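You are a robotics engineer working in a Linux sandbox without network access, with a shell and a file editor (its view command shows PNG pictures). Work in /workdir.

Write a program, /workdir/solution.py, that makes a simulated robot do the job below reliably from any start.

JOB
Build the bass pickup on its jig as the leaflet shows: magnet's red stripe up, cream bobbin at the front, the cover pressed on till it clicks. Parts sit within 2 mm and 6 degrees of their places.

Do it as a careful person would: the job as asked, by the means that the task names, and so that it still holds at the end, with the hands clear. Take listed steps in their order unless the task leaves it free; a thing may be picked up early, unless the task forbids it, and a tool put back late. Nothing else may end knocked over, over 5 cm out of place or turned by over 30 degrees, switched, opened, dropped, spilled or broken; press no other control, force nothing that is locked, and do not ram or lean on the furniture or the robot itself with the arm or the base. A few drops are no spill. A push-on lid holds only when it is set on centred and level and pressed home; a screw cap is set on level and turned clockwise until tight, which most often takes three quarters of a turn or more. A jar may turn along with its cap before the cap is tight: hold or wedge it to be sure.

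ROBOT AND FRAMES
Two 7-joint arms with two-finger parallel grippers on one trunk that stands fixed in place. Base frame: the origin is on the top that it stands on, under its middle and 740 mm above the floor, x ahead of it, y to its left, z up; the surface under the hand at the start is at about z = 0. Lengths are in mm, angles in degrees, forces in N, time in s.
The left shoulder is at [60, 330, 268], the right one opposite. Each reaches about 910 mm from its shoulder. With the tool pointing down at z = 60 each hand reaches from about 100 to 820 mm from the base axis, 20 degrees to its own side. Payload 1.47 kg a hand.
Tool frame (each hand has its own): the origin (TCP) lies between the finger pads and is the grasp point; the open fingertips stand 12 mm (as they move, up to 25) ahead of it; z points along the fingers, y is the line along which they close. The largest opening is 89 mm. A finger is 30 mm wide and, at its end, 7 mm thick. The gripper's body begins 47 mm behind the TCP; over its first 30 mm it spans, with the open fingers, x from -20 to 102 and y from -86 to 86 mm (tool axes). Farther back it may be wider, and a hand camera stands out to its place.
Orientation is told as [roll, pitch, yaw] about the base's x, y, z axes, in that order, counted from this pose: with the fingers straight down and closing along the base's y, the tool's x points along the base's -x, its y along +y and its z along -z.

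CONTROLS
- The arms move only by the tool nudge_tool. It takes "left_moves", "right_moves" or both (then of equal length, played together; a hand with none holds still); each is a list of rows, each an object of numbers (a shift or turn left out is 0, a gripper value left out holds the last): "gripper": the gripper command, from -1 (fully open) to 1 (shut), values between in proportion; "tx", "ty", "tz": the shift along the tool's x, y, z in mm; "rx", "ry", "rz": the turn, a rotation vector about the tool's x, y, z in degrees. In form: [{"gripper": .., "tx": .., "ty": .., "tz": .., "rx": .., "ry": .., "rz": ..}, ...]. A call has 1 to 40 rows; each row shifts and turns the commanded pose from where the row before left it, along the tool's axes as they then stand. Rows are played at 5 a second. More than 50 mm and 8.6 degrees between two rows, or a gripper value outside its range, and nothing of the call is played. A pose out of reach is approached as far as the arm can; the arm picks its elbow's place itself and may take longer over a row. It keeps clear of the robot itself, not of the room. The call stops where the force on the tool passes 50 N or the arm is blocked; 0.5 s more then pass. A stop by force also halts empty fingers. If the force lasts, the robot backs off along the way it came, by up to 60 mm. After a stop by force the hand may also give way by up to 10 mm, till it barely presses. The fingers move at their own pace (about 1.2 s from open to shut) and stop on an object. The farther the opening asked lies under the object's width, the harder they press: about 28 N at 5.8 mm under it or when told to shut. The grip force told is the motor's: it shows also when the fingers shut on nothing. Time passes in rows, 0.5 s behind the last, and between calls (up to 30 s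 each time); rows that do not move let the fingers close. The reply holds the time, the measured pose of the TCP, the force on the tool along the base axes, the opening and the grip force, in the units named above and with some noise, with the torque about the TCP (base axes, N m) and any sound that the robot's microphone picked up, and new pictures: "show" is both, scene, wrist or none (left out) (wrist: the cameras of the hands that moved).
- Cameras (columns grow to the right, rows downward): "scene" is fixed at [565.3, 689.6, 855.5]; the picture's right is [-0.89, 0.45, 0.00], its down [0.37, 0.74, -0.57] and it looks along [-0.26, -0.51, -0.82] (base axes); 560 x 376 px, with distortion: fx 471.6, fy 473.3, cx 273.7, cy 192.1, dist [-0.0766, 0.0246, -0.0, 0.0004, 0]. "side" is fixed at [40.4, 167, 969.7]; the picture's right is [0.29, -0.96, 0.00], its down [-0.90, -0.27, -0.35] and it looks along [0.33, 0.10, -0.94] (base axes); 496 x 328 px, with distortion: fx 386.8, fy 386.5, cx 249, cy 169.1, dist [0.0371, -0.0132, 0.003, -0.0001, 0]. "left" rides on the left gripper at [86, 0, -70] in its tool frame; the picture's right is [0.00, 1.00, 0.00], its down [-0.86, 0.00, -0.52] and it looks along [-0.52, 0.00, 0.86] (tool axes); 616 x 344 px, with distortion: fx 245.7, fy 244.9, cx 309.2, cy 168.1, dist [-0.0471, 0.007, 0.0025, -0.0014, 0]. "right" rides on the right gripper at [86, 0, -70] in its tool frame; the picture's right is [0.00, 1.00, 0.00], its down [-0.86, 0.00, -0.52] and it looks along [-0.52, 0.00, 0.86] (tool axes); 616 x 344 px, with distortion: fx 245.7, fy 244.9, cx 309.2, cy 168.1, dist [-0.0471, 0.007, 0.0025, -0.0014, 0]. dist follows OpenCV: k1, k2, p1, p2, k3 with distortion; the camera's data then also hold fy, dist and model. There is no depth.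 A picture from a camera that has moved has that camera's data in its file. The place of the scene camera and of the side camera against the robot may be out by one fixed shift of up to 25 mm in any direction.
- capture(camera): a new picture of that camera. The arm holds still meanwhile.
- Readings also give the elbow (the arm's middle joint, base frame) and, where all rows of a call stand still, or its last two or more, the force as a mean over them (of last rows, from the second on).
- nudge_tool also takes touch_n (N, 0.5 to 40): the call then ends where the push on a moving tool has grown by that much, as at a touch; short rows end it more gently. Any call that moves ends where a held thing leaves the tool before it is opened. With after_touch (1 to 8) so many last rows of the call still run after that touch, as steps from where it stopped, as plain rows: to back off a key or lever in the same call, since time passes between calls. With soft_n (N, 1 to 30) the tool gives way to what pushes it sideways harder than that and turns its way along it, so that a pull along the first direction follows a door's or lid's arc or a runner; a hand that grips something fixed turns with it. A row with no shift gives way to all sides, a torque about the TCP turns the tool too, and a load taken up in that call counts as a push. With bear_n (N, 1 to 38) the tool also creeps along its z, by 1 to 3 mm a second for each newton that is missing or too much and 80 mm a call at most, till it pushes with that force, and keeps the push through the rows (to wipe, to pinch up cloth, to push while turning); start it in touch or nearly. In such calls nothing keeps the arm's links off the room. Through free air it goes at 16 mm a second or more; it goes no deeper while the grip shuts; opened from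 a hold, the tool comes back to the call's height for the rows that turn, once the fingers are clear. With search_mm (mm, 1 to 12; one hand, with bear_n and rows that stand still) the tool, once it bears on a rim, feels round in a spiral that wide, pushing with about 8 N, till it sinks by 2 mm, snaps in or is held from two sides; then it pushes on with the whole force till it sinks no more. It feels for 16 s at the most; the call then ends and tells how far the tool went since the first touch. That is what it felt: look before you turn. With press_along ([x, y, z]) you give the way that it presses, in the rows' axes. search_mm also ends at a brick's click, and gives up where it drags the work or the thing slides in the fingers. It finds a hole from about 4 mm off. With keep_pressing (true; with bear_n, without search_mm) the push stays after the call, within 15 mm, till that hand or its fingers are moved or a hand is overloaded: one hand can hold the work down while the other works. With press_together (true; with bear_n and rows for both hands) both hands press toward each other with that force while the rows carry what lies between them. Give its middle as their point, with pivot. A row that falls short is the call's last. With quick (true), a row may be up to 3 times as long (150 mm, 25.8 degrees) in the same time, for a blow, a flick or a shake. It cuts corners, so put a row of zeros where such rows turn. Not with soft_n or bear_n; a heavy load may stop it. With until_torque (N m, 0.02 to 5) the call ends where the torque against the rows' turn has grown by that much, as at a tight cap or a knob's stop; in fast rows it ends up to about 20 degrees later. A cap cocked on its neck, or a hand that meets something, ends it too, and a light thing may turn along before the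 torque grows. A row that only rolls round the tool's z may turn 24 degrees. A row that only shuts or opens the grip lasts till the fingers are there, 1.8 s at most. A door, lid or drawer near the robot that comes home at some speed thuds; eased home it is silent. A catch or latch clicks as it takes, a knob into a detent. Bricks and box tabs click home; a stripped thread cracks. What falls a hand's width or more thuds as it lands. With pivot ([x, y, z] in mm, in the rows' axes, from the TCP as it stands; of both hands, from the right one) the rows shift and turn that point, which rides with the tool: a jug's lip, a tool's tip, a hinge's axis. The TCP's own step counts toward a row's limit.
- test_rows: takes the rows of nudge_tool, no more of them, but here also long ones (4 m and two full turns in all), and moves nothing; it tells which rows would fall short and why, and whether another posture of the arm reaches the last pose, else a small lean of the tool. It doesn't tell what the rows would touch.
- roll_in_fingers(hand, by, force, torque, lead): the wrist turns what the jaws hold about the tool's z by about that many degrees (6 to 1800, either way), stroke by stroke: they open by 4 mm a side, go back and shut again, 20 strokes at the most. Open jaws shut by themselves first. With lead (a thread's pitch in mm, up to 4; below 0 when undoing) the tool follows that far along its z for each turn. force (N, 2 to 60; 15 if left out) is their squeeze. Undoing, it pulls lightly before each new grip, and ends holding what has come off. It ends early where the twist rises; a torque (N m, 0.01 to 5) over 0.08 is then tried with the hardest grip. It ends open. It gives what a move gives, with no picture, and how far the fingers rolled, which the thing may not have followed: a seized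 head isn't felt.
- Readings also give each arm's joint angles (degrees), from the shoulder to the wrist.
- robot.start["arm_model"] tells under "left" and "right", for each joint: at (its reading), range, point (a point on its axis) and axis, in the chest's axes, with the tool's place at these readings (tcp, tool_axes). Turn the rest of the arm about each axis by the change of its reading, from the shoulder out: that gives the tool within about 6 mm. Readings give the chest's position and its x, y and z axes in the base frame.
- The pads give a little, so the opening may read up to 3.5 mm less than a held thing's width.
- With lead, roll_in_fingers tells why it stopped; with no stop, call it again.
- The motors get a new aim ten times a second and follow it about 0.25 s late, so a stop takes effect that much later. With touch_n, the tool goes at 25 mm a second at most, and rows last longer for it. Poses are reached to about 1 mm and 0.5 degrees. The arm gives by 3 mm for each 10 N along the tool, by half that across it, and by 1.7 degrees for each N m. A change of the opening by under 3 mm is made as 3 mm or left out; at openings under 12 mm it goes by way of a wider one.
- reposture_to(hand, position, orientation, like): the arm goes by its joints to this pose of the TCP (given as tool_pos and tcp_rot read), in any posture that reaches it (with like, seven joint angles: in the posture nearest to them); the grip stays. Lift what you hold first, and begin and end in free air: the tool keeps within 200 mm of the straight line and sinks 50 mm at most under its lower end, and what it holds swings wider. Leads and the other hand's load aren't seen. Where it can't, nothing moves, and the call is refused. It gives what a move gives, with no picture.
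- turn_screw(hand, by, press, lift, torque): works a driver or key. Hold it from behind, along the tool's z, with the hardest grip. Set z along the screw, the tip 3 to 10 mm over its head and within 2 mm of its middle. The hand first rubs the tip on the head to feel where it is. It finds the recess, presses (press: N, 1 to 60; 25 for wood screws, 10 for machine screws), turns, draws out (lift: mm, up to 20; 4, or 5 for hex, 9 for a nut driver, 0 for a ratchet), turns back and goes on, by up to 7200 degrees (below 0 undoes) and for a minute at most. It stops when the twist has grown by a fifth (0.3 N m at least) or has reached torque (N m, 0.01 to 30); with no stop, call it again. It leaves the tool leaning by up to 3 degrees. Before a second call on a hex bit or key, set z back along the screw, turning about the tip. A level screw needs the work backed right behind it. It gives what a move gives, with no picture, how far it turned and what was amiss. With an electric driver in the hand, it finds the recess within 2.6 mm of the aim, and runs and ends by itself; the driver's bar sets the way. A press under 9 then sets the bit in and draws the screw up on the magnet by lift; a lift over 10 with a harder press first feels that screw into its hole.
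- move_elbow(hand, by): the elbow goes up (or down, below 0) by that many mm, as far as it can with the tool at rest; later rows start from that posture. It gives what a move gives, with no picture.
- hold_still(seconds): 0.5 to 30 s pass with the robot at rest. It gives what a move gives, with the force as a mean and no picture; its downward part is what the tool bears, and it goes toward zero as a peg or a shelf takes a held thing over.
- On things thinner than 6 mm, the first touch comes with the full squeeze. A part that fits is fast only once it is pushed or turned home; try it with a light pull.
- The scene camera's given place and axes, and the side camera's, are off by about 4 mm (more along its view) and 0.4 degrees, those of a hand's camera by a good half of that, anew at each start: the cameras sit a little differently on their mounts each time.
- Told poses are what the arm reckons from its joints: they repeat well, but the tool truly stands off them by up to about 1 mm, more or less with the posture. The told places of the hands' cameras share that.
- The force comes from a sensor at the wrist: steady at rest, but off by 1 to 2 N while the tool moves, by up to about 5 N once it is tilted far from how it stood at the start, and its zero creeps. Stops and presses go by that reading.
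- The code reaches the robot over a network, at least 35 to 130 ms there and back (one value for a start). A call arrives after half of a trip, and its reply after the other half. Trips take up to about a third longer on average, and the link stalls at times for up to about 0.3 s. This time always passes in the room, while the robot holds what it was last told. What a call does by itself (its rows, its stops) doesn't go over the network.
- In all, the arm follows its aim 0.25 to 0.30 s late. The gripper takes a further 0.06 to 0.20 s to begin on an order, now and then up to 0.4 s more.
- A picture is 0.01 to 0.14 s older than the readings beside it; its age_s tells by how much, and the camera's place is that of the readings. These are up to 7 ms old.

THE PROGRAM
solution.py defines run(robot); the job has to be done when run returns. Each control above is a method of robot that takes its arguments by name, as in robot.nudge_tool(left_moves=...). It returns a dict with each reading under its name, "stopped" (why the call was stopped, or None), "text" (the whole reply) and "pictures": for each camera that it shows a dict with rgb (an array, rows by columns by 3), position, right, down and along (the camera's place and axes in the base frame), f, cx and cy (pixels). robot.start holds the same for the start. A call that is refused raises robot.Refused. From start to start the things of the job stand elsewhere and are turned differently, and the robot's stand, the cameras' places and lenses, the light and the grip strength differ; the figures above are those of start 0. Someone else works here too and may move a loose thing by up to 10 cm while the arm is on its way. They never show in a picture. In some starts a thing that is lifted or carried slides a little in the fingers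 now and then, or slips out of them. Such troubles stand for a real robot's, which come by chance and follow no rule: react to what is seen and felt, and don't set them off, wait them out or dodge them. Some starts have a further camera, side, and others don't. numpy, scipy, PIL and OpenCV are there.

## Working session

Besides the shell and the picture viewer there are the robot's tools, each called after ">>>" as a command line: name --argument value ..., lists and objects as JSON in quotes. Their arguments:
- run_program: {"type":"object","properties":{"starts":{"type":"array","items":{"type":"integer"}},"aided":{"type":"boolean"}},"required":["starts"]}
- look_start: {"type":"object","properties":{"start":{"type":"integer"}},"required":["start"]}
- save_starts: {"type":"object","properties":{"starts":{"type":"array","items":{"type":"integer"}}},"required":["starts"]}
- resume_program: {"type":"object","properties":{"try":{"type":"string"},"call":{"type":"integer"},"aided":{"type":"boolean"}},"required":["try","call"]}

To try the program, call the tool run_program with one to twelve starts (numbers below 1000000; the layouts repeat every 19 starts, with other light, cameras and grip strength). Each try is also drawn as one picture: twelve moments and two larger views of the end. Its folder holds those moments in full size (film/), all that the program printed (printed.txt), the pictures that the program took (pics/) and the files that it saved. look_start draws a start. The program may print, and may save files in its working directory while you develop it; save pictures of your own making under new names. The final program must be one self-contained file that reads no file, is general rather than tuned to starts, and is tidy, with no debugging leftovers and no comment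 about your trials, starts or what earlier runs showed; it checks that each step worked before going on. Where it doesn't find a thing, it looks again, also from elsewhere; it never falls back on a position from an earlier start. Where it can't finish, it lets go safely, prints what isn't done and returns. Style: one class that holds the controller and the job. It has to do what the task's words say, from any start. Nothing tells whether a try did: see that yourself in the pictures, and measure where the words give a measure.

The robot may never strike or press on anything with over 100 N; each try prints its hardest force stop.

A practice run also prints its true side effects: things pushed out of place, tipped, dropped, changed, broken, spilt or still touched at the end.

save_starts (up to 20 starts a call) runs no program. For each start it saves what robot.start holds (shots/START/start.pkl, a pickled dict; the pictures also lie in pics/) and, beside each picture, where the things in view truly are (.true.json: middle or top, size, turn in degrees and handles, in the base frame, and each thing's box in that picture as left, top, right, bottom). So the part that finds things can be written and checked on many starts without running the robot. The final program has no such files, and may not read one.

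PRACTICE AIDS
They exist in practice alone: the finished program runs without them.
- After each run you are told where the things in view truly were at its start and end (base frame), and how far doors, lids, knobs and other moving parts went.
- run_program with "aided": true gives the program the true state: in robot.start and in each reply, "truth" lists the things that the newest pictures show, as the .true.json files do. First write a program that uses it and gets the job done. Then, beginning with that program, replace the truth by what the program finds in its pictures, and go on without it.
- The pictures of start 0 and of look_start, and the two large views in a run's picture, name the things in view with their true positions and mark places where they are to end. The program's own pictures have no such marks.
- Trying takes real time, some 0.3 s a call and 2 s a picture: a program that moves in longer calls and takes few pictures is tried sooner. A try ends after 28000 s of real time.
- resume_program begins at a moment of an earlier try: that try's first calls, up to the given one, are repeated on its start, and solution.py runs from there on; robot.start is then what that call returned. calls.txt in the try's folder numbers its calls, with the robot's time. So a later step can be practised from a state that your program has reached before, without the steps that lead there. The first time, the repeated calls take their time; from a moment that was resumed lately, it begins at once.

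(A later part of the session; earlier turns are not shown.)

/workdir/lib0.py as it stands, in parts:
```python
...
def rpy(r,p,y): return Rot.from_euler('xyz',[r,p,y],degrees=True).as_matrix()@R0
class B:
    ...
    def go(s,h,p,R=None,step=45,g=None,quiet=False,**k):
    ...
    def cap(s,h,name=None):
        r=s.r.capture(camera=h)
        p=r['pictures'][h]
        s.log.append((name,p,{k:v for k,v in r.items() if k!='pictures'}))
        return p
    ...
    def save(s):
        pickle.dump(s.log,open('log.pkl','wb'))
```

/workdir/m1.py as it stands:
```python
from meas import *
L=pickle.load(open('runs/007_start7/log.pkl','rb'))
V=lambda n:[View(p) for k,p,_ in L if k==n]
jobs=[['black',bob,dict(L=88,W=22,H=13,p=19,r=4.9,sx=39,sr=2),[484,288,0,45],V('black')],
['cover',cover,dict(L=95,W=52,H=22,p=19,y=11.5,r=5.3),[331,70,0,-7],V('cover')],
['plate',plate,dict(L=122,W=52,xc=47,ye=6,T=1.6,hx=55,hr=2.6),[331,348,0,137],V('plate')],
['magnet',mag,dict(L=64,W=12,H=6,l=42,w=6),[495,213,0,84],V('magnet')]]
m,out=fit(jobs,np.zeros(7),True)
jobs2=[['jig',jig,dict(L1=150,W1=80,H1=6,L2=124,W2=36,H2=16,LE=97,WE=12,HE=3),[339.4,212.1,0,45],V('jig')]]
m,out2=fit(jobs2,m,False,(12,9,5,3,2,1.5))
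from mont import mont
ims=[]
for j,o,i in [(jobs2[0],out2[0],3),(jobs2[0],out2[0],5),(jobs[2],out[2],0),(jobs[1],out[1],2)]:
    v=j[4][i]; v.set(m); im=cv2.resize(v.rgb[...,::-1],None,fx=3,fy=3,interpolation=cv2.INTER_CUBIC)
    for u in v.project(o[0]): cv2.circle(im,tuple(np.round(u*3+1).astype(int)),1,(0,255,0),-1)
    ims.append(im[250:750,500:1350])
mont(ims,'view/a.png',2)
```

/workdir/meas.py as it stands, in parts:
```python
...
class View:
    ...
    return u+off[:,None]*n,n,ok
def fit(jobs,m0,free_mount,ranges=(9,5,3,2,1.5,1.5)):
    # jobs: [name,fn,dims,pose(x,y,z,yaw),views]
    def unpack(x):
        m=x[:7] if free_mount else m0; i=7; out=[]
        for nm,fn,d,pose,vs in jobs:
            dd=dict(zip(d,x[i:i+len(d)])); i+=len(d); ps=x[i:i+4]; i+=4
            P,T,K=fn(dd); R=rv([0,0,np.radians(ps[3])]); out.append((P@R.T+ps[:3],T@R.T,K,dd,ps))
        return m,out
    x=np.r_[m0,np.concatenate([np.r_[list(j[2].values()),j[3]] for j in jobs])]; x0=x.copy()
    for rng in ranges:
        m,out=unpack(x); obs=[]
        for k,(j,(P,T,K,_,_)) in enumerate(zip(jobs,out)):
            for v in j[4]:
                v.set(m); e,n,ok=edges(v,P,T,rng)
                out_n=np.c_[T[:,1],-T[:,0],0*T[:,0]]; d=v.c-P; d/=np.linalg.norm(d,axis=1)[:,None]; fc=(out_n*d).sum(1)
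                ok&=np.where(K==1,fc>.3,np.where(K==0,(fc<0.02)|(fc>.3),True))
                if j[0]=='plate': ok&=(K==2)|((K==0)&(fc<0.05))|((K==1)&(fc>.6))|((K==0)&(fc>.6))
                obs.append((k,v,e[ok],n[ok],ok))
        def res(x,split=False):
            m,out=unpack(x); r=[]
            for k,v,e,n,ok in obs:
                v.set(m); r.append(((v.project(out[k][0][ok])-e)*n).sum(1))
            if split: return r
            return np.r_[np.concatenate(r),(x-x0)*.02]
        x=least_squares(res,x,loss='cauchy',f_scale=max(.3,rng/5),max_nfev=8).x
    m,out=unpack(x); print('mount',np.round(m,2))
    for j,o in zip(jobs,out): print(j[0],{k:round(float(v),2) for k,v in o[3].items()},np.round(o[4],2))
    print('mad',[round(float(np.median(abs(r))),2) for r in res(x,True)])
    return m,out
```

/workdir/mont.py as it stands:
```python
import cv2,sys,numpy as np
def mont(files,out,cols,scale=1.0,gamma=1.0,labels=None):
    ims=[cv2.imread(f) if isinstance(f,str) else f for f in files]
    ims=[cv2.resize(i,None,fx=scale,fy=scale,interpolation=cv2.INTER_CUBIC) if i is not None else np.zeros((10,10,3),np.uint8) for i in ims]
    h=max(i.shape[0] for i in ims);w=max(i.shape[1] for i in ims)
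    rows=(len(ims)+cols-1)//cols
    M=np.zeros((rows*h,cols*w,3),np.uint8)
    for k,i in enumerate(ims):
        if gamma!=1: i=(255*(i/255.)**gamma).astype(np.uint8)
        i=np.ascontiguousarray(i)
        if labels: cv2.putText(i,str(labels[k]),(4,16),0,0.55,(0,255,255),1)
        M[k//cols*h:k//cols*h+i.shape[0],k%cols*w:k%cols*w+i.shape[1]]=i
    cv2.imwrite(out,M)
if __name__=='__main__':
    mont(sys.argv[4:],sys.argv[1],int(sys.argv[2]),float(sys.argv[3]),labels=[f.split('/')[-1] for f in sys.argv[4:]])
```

View /workdir/view/a.png

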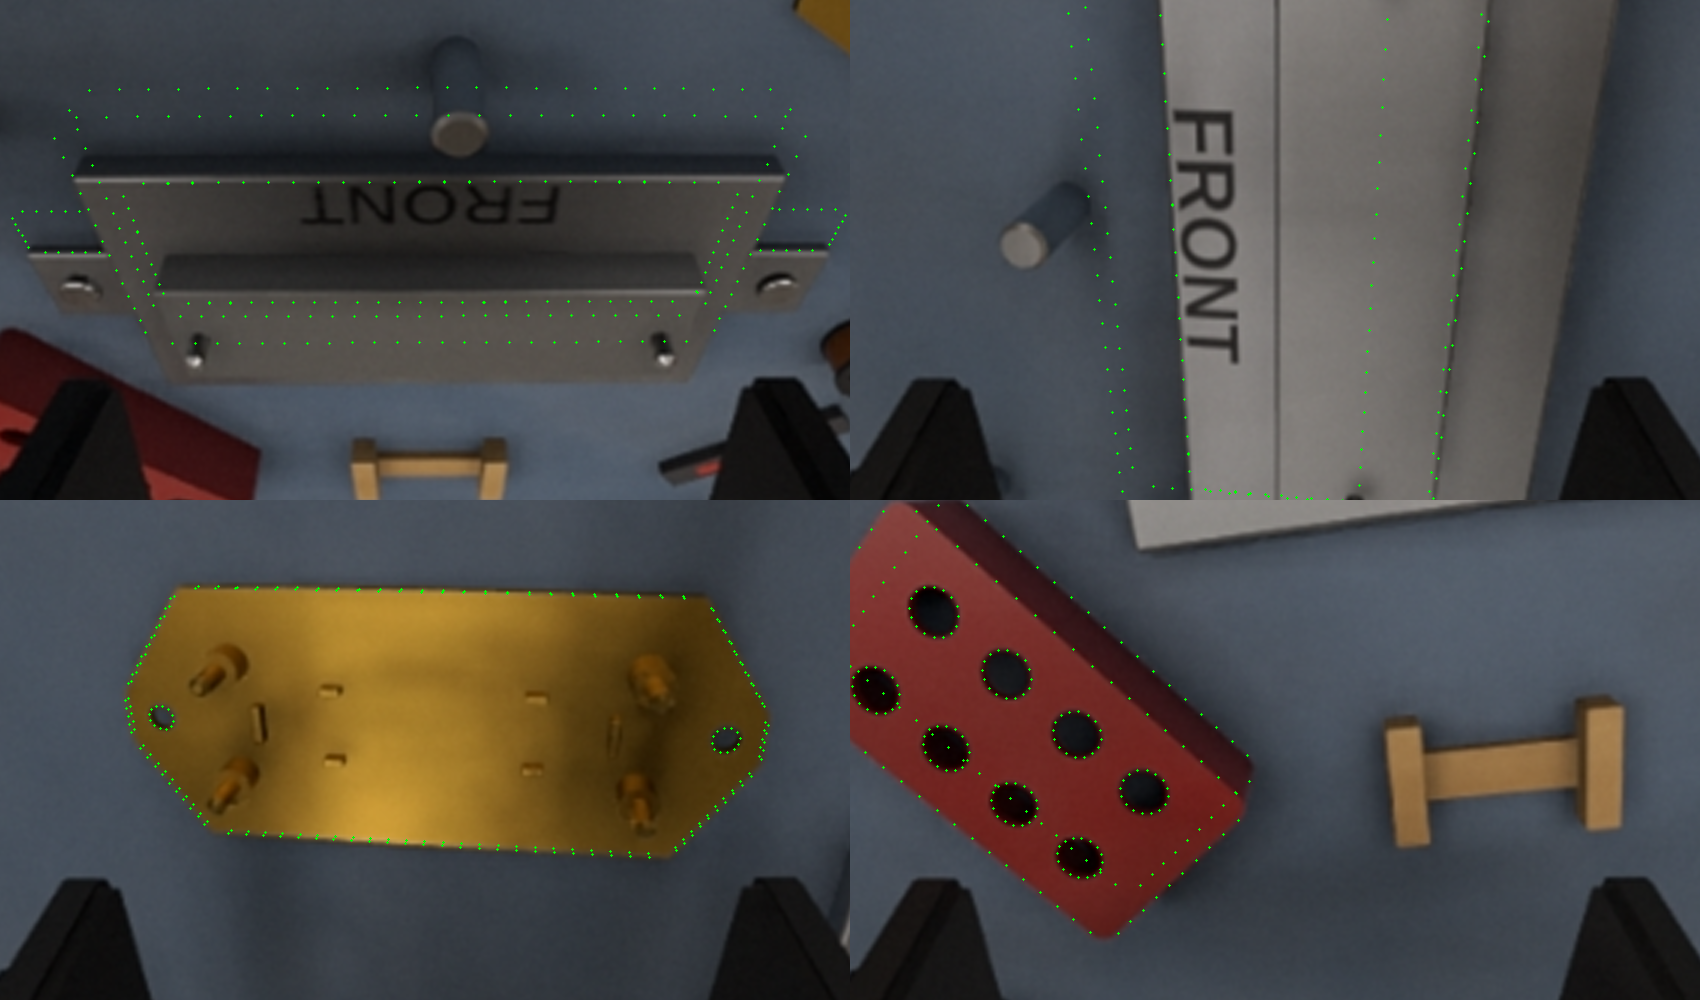

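```bash
cd /workdir; python3 - <<'E'
s=open('meas.py').read()
s=s.replace("def fit(jobs,m0,free_mount,ranges=(9,5,3,2,1.5,1.5)):","def fit(jobs,m0,free_mount,ranges=(9,5,3,2,1.5,1.5),fixed=()):")
s=s.replace("    for rng in ranges:\n        m,out","    names=['m%d'%i for i in range(7)]+[j[0]+'.'+k for j in jobs for k in list(j[2])+['x','y_','z','yaw']]; pw=np.array([100 if n in fixed else .02 for n in names])\n    for rng in ranges:\n        m,out")
s=s.replace("(x-x0)*.02","(x-x0)*pw").replace("max_nfev=8","max_nfev=12,x_scale='jac'")
open('meas.py','w').write(s)
s=open('m1.py').read()
s=s.replace("m,out=fit(jobs,np.zeros(7),True)","""jobs[2][4]=[jobs[2][4][i] for i in (0,1,2,3,4,6)]; jobs[0][4]=[jobs[0][4][i] for i in (0,1,3)]
m,out=fit(jobs,np.zeros(7),True,fixed=['m6','plate.L','black.L'])""")
s=s.replace("[339.4,212.1,0,45]","[353,199,0,45]").replace("W1=80","W1=78").replace("LE=97","LE=95")
s=s.replace("im[250:750,500:1350]","im[330:750,500:1350]").replace(",(jobs[2],out[2],0),(jobs[1],out[1],2)","")
open('m1.py','w').write(s)
E
python3 m1.py
```

```text
mount [ 0.06  0.2   0.04 -0.1   0.02 -0.16  0.  ]
black {'L': 88.0, 'W': 23.17, 'H': 14.34, 'p': 19.46, 'r': 4.59, 'sx': 40.26, 'sr': 1.3} [482.62 289.94  -2.68  45.66]
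cover {'L': 98.46, 'W': 53.67, 'H': 21.29, 'p': 19.48, 'y': 12.0, 'r': 4.87} [328.43  70.73  -1.58  -6.18]
plate {'L': 122.0, 'W': 52.8, 'xc': 48.34, 'ye': 7.25, 'T': 0.65, 'hx': 55.34, 'hr': 1.99} [3.2968e+02 3.4915e+02 2.7000e-01 1.3737e+02]
magnet {'L': -625.78, 'W': 11.91, 'H': 6.06, 'l': 39.25, 'w': 6.81} [4.9500e+02 2.1485e+02 1.0000e-02 8.3910e+01]
mad [0.76, 0.77, 0.8, 0.55, 0.28, 0.52, 0.87, 0.66, 0.39, 0.51, 0.47, 0.68, 0.78, 0.65, 0.53, 0.58]
mount [ 0.06  0.2   0.04 -0.1   0.02 -0.16  0.  ]
jig {'L1': 151.62, 'W1': 80.12, 'H1': -0.05, 'L2': 123.76, 'W2': 33.85, 'H2': 12.04, 'LE': 98.94, 'WE': 11.86, 'HE': -4.43} [352.95 198.93   5.78  45.28]
mad [0.17, 0.14, 0.52, 0.37, 0.39, 0.51, 0.39, 0.44]
```

View /workdir/view/a.png

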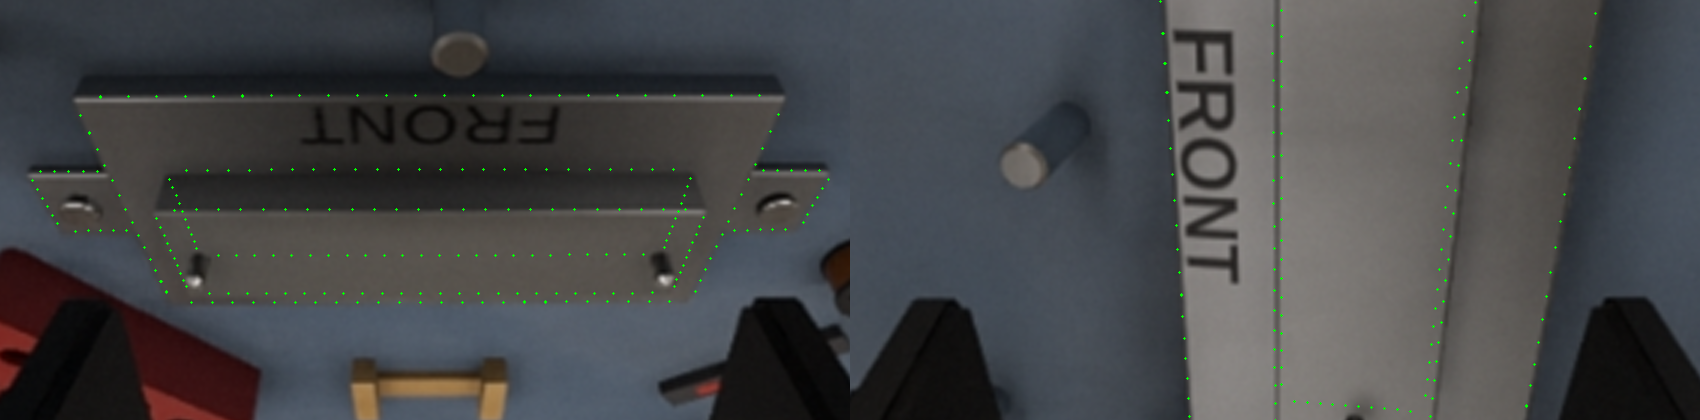

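```bash
cd /workdir; python3 - <<'E'
s=open('meas.py').read()
a=s.index("        x=least_squares(");b=s.index("    m,out=unpack(x); print")
s=s[:a]+'''        for it in range(3):
            r=res(x); J=np.array([(res(x+1e-3*e)-r)/1e-3 for e in np.eye(len(x))]).T
            w=1/(1+(r/max(.3,rng/4))**2); w[-len(x):]=1
            x=x-np.linalg.solve((J.T*w)@J,(J.T*w)@r)
'''+s[b:]
s=s.replace("else .02 for","else .3 for")
open('meas.py','w').write(s)
s=open('m1.py').read()
s=s.replace("'black.L'])","'black.L','magnet.L'],ranges=(9,7,5,3,3,2,2,1.5,1.5))")
s=s.replace("(12,9,5,3,2,1.5)","(5,3,3,2,2,1.5)").replace("L1=150,W1=78,H1=6,L2=124,W2=36,H2=16,LE=95,WE=12,HE=3","L1=150,W1=80,H1=6,L2=124,W2=34,H2=18,LE=98,WE=12,HE=2")
s+='''
for j,o in zip(jobs+jobs2,out+out2):
    print(j[0],[ (round(float(np.linalg.norm(v.c-o[4][:3]))),) for v in j[4]])
'''
open('m1.py','w').write(s)
E
python3 m1.py
```

```text
mount [-1.28  0.24  2.6  -0.36  0.47 -0.02  0.  ]
black {'L': 88.0, 'W': 22.7, 'H': 12.83, 'p': 19.06, 'r': 4.94, 'sx': 38.91, 'sr': 1.95} [482.56 289.44  -1.24  45.45]
cover {'L': 94.85, 'W': 51.83, 'H': 21.96, 'p': 18.93, 'y': 11.67, 'r': 5.23} [329.93  71.62  -0.52  -6.29]
plate {'L': 122.0, 'W': 51.9, 'xc': 47.01, 'ye': 5.03, 'T': -0.2, 'hx': 53.99, 'hr': 2.49} [329.8  348.66   1.81 137.29]
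magnet {'L': 64.0, 'W': 8.55, 'H': 9.58, 'l': 40.28, 'w': 8.53} [494.92 214.43  -5.46  83.96]
mad [0.15, 0.14, 0.13, 0.13, 0.18, 0.26, 0.23, 0.27, 0.35, 0.18, 0.15, 0.15, 0.17, 0.07, 0.22, 0.14]
mount [-1.28  0.24  2.6  -0.36  0.47 -0.02  0.  ]
jig {'L1': 147.97, 'W1': 78.02, 'H1': 8.16, 'L2': 120.62, 'W2': 33.12, 'H2': 19.6, 'LE': 96.38, 'WE': 11.55, 'HE': 3.73} [352.86 199.14  -0.81  45.24]
mad [0.21, 0.19, 0.45, 0.49, 0.2, 0.43, 0.47, 0.57]
black [(124,), (140,), (125,)]
cover [(194,), (219,), (187,), (175,)]
plate [(139,), (152,), (139,), (140,), (131,), (139,)]
magnet [(118,), (117,), (118,)]
jig [(168,), (170,), (155,), (186,), (159,), (154,), (172,), (149,)]
```

```bash
cd /workdir
python3 - <<'E'
import json,glob,numpy as np
# everything in the leaflet's frame; distance to shoulders and post
out=[]
for s in range(19):
    T={}
    for f in glob.glob(f'/workdir/shots/{s}/pics/*.true.json'):
        for t in json.load(open(f))['things']: T[(t['name'],tuple(t['centre']))]=t
    lf=[t for t in T.values() if t['name']=='leaflet'][0]; a=np.radians(lf['yaw']); ex=np.array([np.cos(a),np.sin(a)]); ey=np.array([-ex[1],ex[0]])
    r=[]
    for t in T.values():
        if t['name'] in('leaflet','pole rack','magnet rest','baseplate rest'): continue
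        c=np.array(t['centre'][:2]); d=c-lf['centre'][:2]
        front=-d@ey-96; dl=np.hypot(*(c-[60,330])); dr=np.hypot(*(c-[60,-330]))
        if front<60: r.append(f"{t['name'][:5]} front{front:.0f} al{d@ex:.0f}")
        if np.hypot(*c)<150: r.append(f"{t['name'][:5]} post{c.astype(int)}")
        if min(dl,dr)<210 and max(dl,dr)>640 : r.append(f"{t['name'][:5]} L{dl:.0f} R{dr:.0f}")
    import pickle; d=pickle.load(open(f'/workdir/shots/{s}/start.pkl','rb'))
    print(s,d['pictures']['side']['position'],'; '.join(r))
E
cat lib0.py > solution.py; cat >> solution.py <<'E'
SH={'left':np.array([60,330.]),'right':np.array([60,-330.])}
def run(robot):
    b=B(robot); out=[]
    def rows(h,pts):
        p,R=b.cmd[h]; o=[]
        yaw=np.degrees(np.arctan2(-R[1,0],-R[0,0]))
        for q,y in pts:
            t=R.T@(np.array(q)-p); o.append(dict(tx=t[0],ty=t[1],tz=t[2])); o.append(dict(rz=-(y-yaw))) if y!=yaw else None
            p=np.array(q,float); yaw=y; R=rpy(0,0,y)
        return o
    t0=time.time()
    for h,o in (('left','right'),('right','left')):
        b.go(o,[330,SH[o][1]*1.4,350],rpy(0,0,0 if o=='left' else -45)) if o=='left' else b.go(o,[330,-200,350])
        b.go(h,[330,100,300],rpy(0,0,-90 if h=='left' else -20),g=0.5)
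        for x,y in [(62,61),(77,-57),(94,11),(45,150),(68,160),(46,203),(89,197),(157,246),(187,328),(215,313),(238,319),(260,330),(623,223),(595,334),(313,-152),(353,199)]:
            az=np.degrees(np.arctan2(y-SH[h][1],x-60)); res=[]
            for psi in (-40,-90,-135,-180,-225,-270,-320):
                r=robot.test_rows(**{h+'_moves':rows(h,[([330,100,300],az+psi),([x,y,150],az+psi),([x,y,40],az+psi)])})
                out.append((h,x,y,psi,r['text']))
    print(time.time()-t0)
    pickle.dump(out,open('out.pkl','wb'))
E
```

```text
0 [ 40.4 167.  969.7] picku front55 al281
1 [322.2 402.  968.5] pole  front41 al182; pole  front40 al-65
2 [177.3 186.  977.3] pole  front50 al66; pole  L163 R641
3 [161.5 -34.  965.9] pole  post[102  61]; pole  L156 R661
4 [268.6 337.4 973.1] pole  L172 R673; pole  front31 al130
5 [387.1 970.  415.7] pole  post[ 76 103]; pole  front43 al-7; pole  front44 al177
6 [ 481.2 -171.2 1335.2] pole  L827 R187
7 [ 78.9  21.1 930.2] pole  front47 al199; pole  L157 R683
8 [130.5 -26.5 967.8] black post[143  40]; pole  front42 al-154
9 [149.6 221.9 964.6] pole  front49 al239; pole  post[106  47]
10 [ 69.8 108.5 971.4] pole  post[94 11]
11 [ 350.1  238.7 1026.6] pole  L127 R670
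12 [270.6 315.2 957.5] pole  L178 R673; pole  front60 al248
13 [ 617.3 1079.5  965.7] pole  post[71 66]
14 [ 253.8  381.7 1002.6] pole  post[145  16]; pole  L198 R665
15 [360.1 -14.6 995.1] cream front47 al-131; pole  post[ 77 -57]
16 [316.8  52.4 945.3] cream front45 al-84; pole  front40 al148
17 [ 184.6  285.3 1012.8] pole  post[62 61]; pole  front4 al235
18 [  71.5 -232.1 1037.6] brass post[  64 -104]; pole  front36 al-73
```

>>> run_program --starts '[17]'

```text
start 17: the program ran to its end; ended at 32 s after 228 calls; force stops 0; side effects: none; picture: runs/008_start17/film.png
truly, at the start (base frame, mm): brass baseplate middle [233.0, 276.0, 9.0], turned -73.0 degrees; bar magnet middle [406.0, 110.0, 13.0], turned -172.0 degrees; cream bobbin middle [487.0, 153.0, 7.0], turned 71.0 degrees; black bobbin middle [491.0, 287.0, 7.0], turned -128.0 degrees; pole piece middle [247.0, 54.0, 13.0], turned 47.0 degrees; pole piece middle [195.0, -103.0, 13.0], turned 164.0 degrees; pole piece middle [142.0, 171.0, 13.0], turned 107.0 degrees; pole piece middle [62.0, 61.0, 13.0], turned -11.0 degrees; pole piece middle [373.0, 278.0, 13.0], turned 157.0 degrees; pole piece middle [145.0, -41.0, 13.0], turned -40.0 degrees; pole piece middle [313.0, 42.0, 13.0], turned -48.0 degrees; pole piece middle [313.0, -152.0, 13.0], turned -151.0 degrees; pickup cover middle [255.0, -14.0, 11.0], turned -135.0 degrees; leaflet middle [548.0, -52.0, 133.0], turned -134.0 degrees; magnet rest middle [385.0, 103.0, 5.0], turned -145.0 degrees; baseplate rest middle [421.0, 336.0, 6.0], turned -135.0 degrees
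truly, at the end (base frame, mm): brass baseplate middle [233.0, 276.0, 9.0], turned -73.0 degrees; bar magnet middle [406.0, 110.0, 13.0], turned -172.0 degrees; cream bobbin middle [487.0, 153.0, 7.0], turned 71.0 degrees; black bobbin middle [491.0, 287.0, 7.0], turned -128.0 degrees; pole piece middle [247.0, 54.0, 13.0], turned 47.0 degrees; pole piece middle [195.0, -103.0, 13.0], turned 164.0 degrees; pole piece middle [142.0, 171.0, 13.0], turned 107.0 degrees; pole piece middle [62.0, 61.0, 13.0], turned -11.0 degrees; pole piece middle [373.0, 278.0, 13.0], turned 157.0 degrees; pole piece middle [145.0, -41.0, 13.0], turned -40.0 degrees; pole piece middle [313.0, 42.0, 13.0], turned -48.0 degrees; pole piece middle [313.0, -152.0, 13.0], turned -151.0 degrees; pickup cover middle [255.0, -14.0, 11.0], turned -135.0 degrees; magnet rest middle [385.0, 103.0, 5.0], turned -145.0 degrees; leaflet middle [548.0, -52.0, 133.0], turned -134.0 degrees; pole rack middle [156.0, 57.0, 7.0], turned -135.0 degrees
go right [ 330. -200.  350.] err [-0.7 -0.2 -0.2] [0.1 0.  0. ] F [-0.3, 0.1, 0.2] op 88.9 None t 2.2
go left [330. 100. 300.] err [-0.1 -0.2 -0.2] [0.1 0.2 0.2] F [0.0, -0.2, 0.3] op 22.3 None t 5.3
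go left [330. 462. 350.] err [-0.4  1.   0.1] [-0.2 -0.1 -0. ] F [0.0, -0.1, 0.2] op 22.3 None t 19.7
go right [330. 100. 300.] err [-0.3  1.5  0.3] [-0.22 -0.03 -0.2 ] F [-0.2, -0.3, 0.2] op 22.0 None t 21.8
305.5114505290985
```

```bash
cd /workdir; python3 - <<'E'
import pickle,re,collections
o=pickle.load(open('runs/008_start17/out.pkl','rb'))
C={}
for i in range(0,len(o),7):
    s=[]
    for h,x,y,psi,t in o[i:i+7]:
        if t.startswith('every'): s.append('ok'); continue
        m=re.search(r'\(row (\d+): ([^;]*); short by ([\d.]+)',t)
        k=C.setdefault(m.group(2),len(C)); s.append(f'r{m.group(1)}c{k}:{float(m.group(3)):.0f}')
    print(h,x,y,' '.join(s))
print(C); print([t for *_,t in o if not t.startswith('every')][::25])
E
```

```text
left 62 61 ok ok r4c0:26 ok r3c0:6 ok r4c0:25
left 77 -57 ok ok ok ok r4c0:8 ok r4c0:53
left 94 11 ok ok ok r4c0:11 ok r4c0:102 ok
left 45 150 r4c1:12 r4c0:9 r4c0:9 ok ok ok ok
left 68 160 r4c1:42 ok ok ok ok ok ok
left 46 203 r4c0:98 r3c0:12 r4c2:73 r4c0:101 r4c2:73 r3c0:11 r3c0:116
left 89 197 r4c1:82 r4c2:62 r4c2:62 r4c2:62 r4c2:62 r4c2:62 r4c2:62
left 157 246 r4c1:87 r3c0:3 r4c2:73 r4c0:101 r4c2:73 r4c0:89 r4c2:73
left 187 328 r3c0:65 r3c0:10 r4c2:74 r4c0:104 r4c2:74 r3c0:13 r4c2:74
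left 215 313 r4c1:62 r4c2:36 r4c2:36 r4c2:36 r4c2:36 r4c2:36 r4c2:36
left 238 319 r4c1:25 ok ok ok ok ok ok
left 260 330 ok ok ok ok ok ok ok
left 623 223 ok ok ok ok ok ok ok
left 595 334 ok ok ok ok ok ok ok
left 313 -152 r3c3:92 r3c3:92 r3c3:92 r3c3:92 r3c3:92 r3c3:92 r3c3:92
left 353 199 ok ok ok ok ok ok ok
right 62 61 r4c0:104 ok r4c0:24 ok ok ok r4c0:24
right 77 -57 ok ok r4c0:47 ok ok ok ok
right 94 11 ok r4c0:96 ok r4c0:8 ok ok ok
right 45 150 r3c3:73 r3c3:79 r3c3:185 r3c3:153 r3c3:93 r3c3:84 r3c3:74
right 68 160 r3c3:62 r3c3:66 r3c3:172 r3c3:129 r3c3:82 r3c3:69 r3c3:60
right 46 203 r3c3:137 r3c3:142 r3c3:211 r3c3:166 r3c3:140 r3c3:137 r3c3:148
right 89 197 r3c3:96 r3c3:99 r3c3:173 r3c3:117 r3c3:98 r3c3:94 r3c3:107
right 157 246 r3c3:82 r3c3:134 r3c3:132 r3c3:79 r3c3:81 r3c3:85 r3c3:83
right 187 328 r3c3:92 r3c3:171 r3c3:91 r3c3:109 r3c3:85 r3c3:96 r3c3:85
right 215 313 r3c3:56 r3c3:136 r3c3:47 r3c3:40 r3c3:47 r3c3:56 r3c3:39
right 238 319 r3c3:47 r3c3:117 ok ok ok ok ok
right 260 330 r3c3:40 r3c3:94 ok ok ok ok ok
right 623 223 r3c4:106 r3c4:106 r3c4:106 r3c4:106 r3c4:106 r3c4:106 r3c4:106
right 595 334 r3c4:176 r3c4:176 r3c4:175 r3c4:176 r3c4:175 r3c4:176 r3c4:175
right 313 -152 ok ok ok ok ok ok ok
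right 353 199 ok ok ok ok ok ok ok
{"the arm would meet the robot's body": 0, 'joint 4, 7 at its end (1 is at the shoulder)': 1, 'joint 2, 4 at its end (1 is at the shoulder)': 2, 'the arm would meet the other arm': 3, 'the arm is stretched': 4}
["left hand would fall short: row 4 (row 4: the arm would meet the robot's body; short by 26.0 mm and 0.0 degrees; no clear posture reaches the last pose from here; it does with the tool turned by [-15.0, 0.0, 0.0] degrees about the base axes)", 'left hand would fall short: row 4 (row 4: joint 4, 7 at its end (1 is at the shoulder); short by 87.0 mm and 0.0 degrees; no clear posture reaches the last pose from here; it does with the tool turned by [-2.0, 15.0, 0.0] degrees about the base axes)', 'left hand would fall short: row 3, 4 (row 3: the arm would meet the other arm; short by 92.0 mm and 0.0 degrees; another posture of the arm reaches the last pose)', 'right hand would fall short: row 3, 4 (row 3: the arm would meet the other arm; short by 142.0 mm and 0.0 degrees; no clear posture reaches the last pose from here; it does with the tool turned by [15.0, 0.0, 0.0] degrees about the base axes)', 'right hand would fall short: row 3, 4 (row 3: the arm would meet the other arm; short by 96.0 mm and 0.0 degrees; no clear posture reaches the last pose from here; it does with the tool turned by [3.0, 15.0, 0.0] degrees about the base axes)', 'right hand would fall short: row 3, 4 (row 3: the arm is stretched; short by 176.0 mm and 0.0 degrees; no clear posture reaches the last pose from here)']
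```

```bash
cd /workdir
cat lib0.py > solution.py; cat >> solution.py <<'E'
def run(robot):
    b=B(robot)
    b.go('right',[300,-200,300])
    b.go('left',[330,330,380],rpy(0,0,-45))
    for p,pit,yaw in [([400,270,500],-85,-45),([400,270,330],-85,-45),([400,270,400],-75,-80),([400,200,330],-30,-150),([330,100,200],-30,-160)]:
        b.go('left',p,rpy(0,pit,yaw)); b.last=robot.hold_still(seconds=0.5); b.cap('left'); print(b.last['text'][:100])
    b.save()
E
```

```text
(no output)
```

>>> run_program --starts '[7]'

```text
start 7: the program ran to its end; ended at 21 s after 17 calls; force stops 0; side effects: none; picture: runs/009_start7/film.png
truly, at the start (base frame, mm): brass baseplate middle [331.0, 348.0, 9.0], turned 137.0 degrees; bar magnet middle [495.0, 213.0, 3.0], turned 84.0 degrees; cream bobbin middle [551.0, 188.0, 7.0], turned -104.0 degrees; black bobbin middle [484.0, 288.0, 7.0], turned 45.0 degrees; pole piece middle [367.0, -18.0, 13.0], turned 100.0 degrees; pole piece middle [217.0, 6.0, 13.0], turned 12.0 degrees; pole piece middle [262.0, -16.0, 13.0], turned -137.0 degrees; pole piece middle [312.0, 246.0, 13.0], turned -120.0 degrees; pole piece middle [217.0, 335.0, 13.0], turned 100.0 degrees; pole piece middle [247.0, 166.0, 13.0], turned -79.0 degrees; pole piece middle [157.0, 246.0, 13.0], turned 54.0 degrees; pole piece middle [234.0, 212.0, 13.0], turned 115.0 degrees; pickup cover middle [331.0, 70.0, 11.0], turned -7.0 degrees; magnet rest middle [424.0, 127.0, 5.0], turned -135.0 degrees; leaflet middle [611.0, 5.0, 133.0], turned -139.0 degrees; pole rack middle [191.0, 92.0, 7.0], turned -135.0 degrees
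truly, at the end (base frame, mm): brass baseplate middle [331.0, 348.0, 9.0], turned 137.0 degrees; bar magnet middle [495.0, 213.0, 3.0], turned 84.0 degrees; cream bobbin middle [551.0, 188.0, 7.0], turned -104.0 degrees; black bobbin middle [484.0, 288.0, 7.0], turned 45.0 degrees; pole piece middle [367.0, -18.0, 13.0], turned 100.0 degrees; pole piece middle [217.0, 6.0, 13.0], turned 12.0 degrees; pole piece middle [262.0, -16.0, 13.0], turned -137.0 degrees; pole piece middle [312.0, 246.0, 13.0], turned -120.0 degrees; pole piece middle [217.0, 335.0, 13.0], turned 100.0 degrees; pole piece middle [247.0, 166.0, 13.0], turned -79.0 degrees; pole piece middle [157.0, 246.0, 13.0], turned 54.0 degrees; pole piece middle [234.0, 212.0, 13.0], turned 115.0 degrees; pickup cover middle [331.0, 70.0, 11.0], turned -7.0 degrees; magnet rest middle [424.0, 127.0, 5.0], turned -135.0 degrees; pole rack middle [191.0, 92.0, 7.0], turned -135.0 degrees; leaflet middle [611.0, 5.0, 133.0], turned -139.0 degrees
go right [ 300. -200.  300.] err [0.3 0.8 1.3] [0. 0. 0.] F [0.3, 0.0, -0.4] op 88.9 None t 2.6
go left [330. 330. 380.] err [-0.1 -0.4  0.1] [ 0.14 -0.14 -0.1 ] F [0.0, -0.2, -0.2] op 88.9 None t 4.6
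go left [400. 270. 500.] err [-0.1 -0.4  0.1] [-0.07 -0.07  0.2 ] F [-0.3, -0.3, -0.8] op 88.9 None t 7.4
clock: 8.5
left_tool_pos: [400.0, 270.0, 500.2]
left_tcp_rot: [0.0, -85.0, -44.8]
left_ft_force: [-0
go left [400. 270. 330.] err [-0.1  0.   0. ] [-0.16 -0.12  0.3 ] F [-0.1, -0.4, -0.6] op 88.9 None t 10.0
clock: 11.1
left_tool_pos: [399.9, 269.9, 330.1]
left_tcp_rot: [-0.1, -85.1, -44.7]
left_ft_force: [
go left [400. 270. 400.] err [ 0.2 -0.1 -0.2] [ 0.   -0.03 -0.1 ] F [0.3, 0.2, -0.2] op 88.9 None t 12.8
clock: 13.9
left_tool_pos: [400.3, 269.9, 400.0]
left_tcp_rot: [0.3, -75.2, -80.3]
left_ft_force: [0
go left [400. 200. 330.] err [-0.2  0.1  0.1] [-0.25  0.09 -0.1 ] F [0.2, 0.3, 0.3] op 88.9 None t 16.8
clock: 17.9
left_tool_pos: [399.5, 200.1, 330.2]
left_tcp_rot: [0.2, -30.2, -150.1]
left_ft_force: [
go left [330. 100. 200.] err [-1.   0.   0.1] [0. 0. 0.] F [0.2, 0.2, 1.0] op 88.9 None t 19.4
clock: 20.5
left_tool_pos: [330.1, 99.6, 200.3]
left_tcp_rot: [0.1, -29.9, -160.0]
left_ft_force: [0
```

```bash
cd /workdir; python3 -c "
from mont import *
import pickle
L=pickle.load(open('runs/009_start7/log.pkl','rb'))
mont([l[1]['rgb'][::-1,::-1,::-1] for l in L],'view/a.png',2,1,0.7)
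for l in L: print(l[1]['position'],l[1]['along'])
"
```

```text
[344.3 324.5 420.5] [ 0.6369 -0.6329  0.4403]
[344.2 324.3 250.4] [ 0.637  -0.6327  0.4404]
[384.1 357.9 335. ] [ 0.1667 -0.9455  0.2799]
[494.  254.5 347.7] [-0.7598 -0.4392 -0.4792]
[432.2 137.2 218.2] [-0.8221 -0.3    -0.4838]
```

View /workdir/view/a.png

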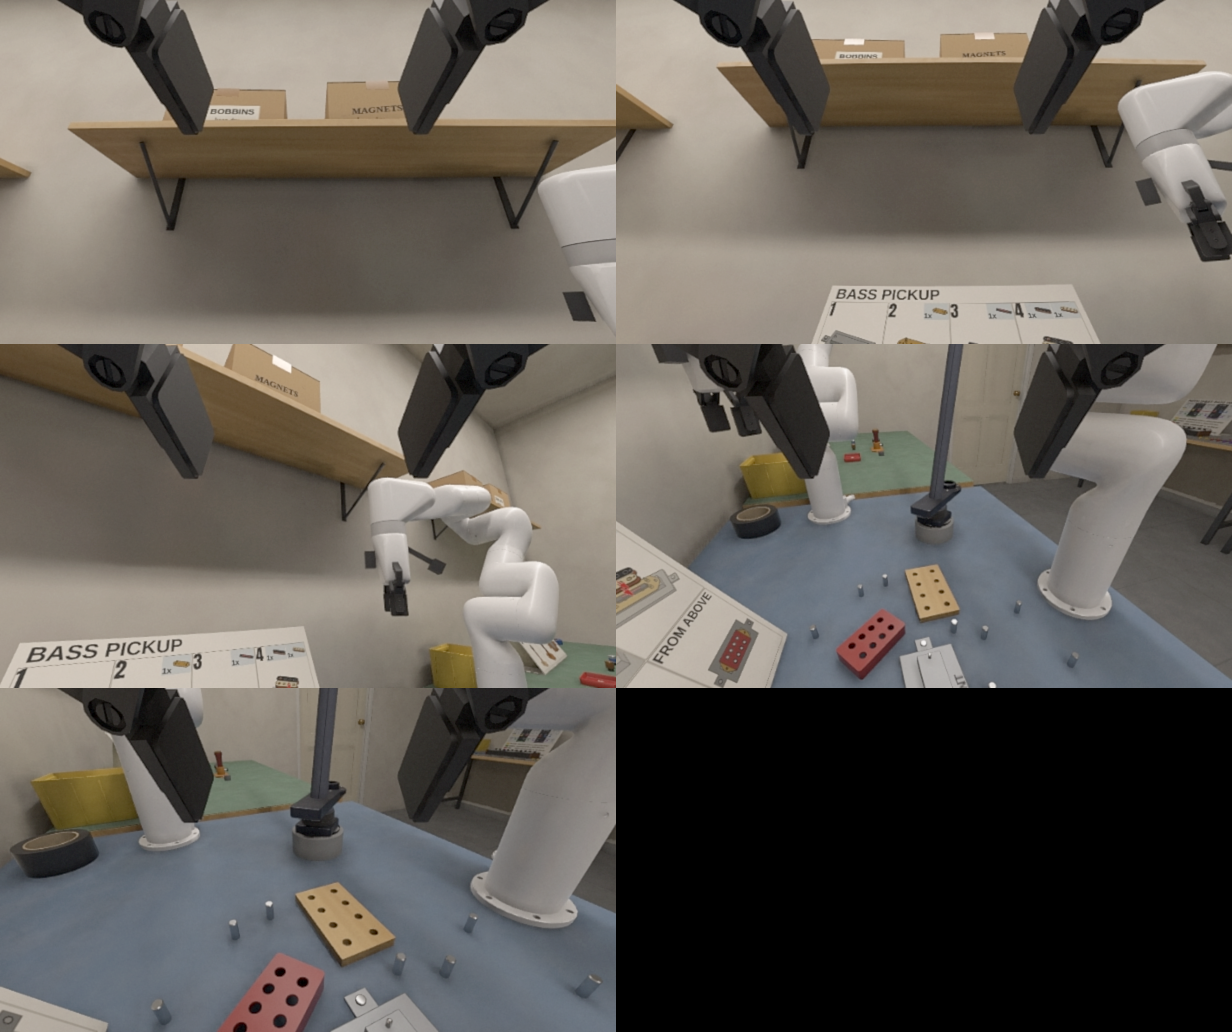

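```bash
cd /workdir
cat lib0.py > solution.py; cat >> solution.py <<'E'
SH={'left':np.array([60,330.]),'right':np.array([60,-330.])}
def run(robot):
    b=B(robot); log=[]; t0=time.time()
    for h in ('left','right'):
        j=b.last[h+'_joint angles'][6]; psi=j-180 if h=='left' else -180-j
        psi=(psi%360)-360
        sg=1 if psi>-180 else -1
        for k in range(3):
            r=robot.nudge_tool(**{h+'_moves':[{'rz':22.5*sg}]*4+[{}]*2},show='wrist')
            log.append((h,r['pictures'][h])); print(h,psi,r[h+'_joint angles'],r[h+'_tcp_rot'],r['stopped'],r['clock'])
    print(time.time()-t0)
    pickle.dump(log,open('log.pkl','wb'))
E
```

```text
(no output)
```

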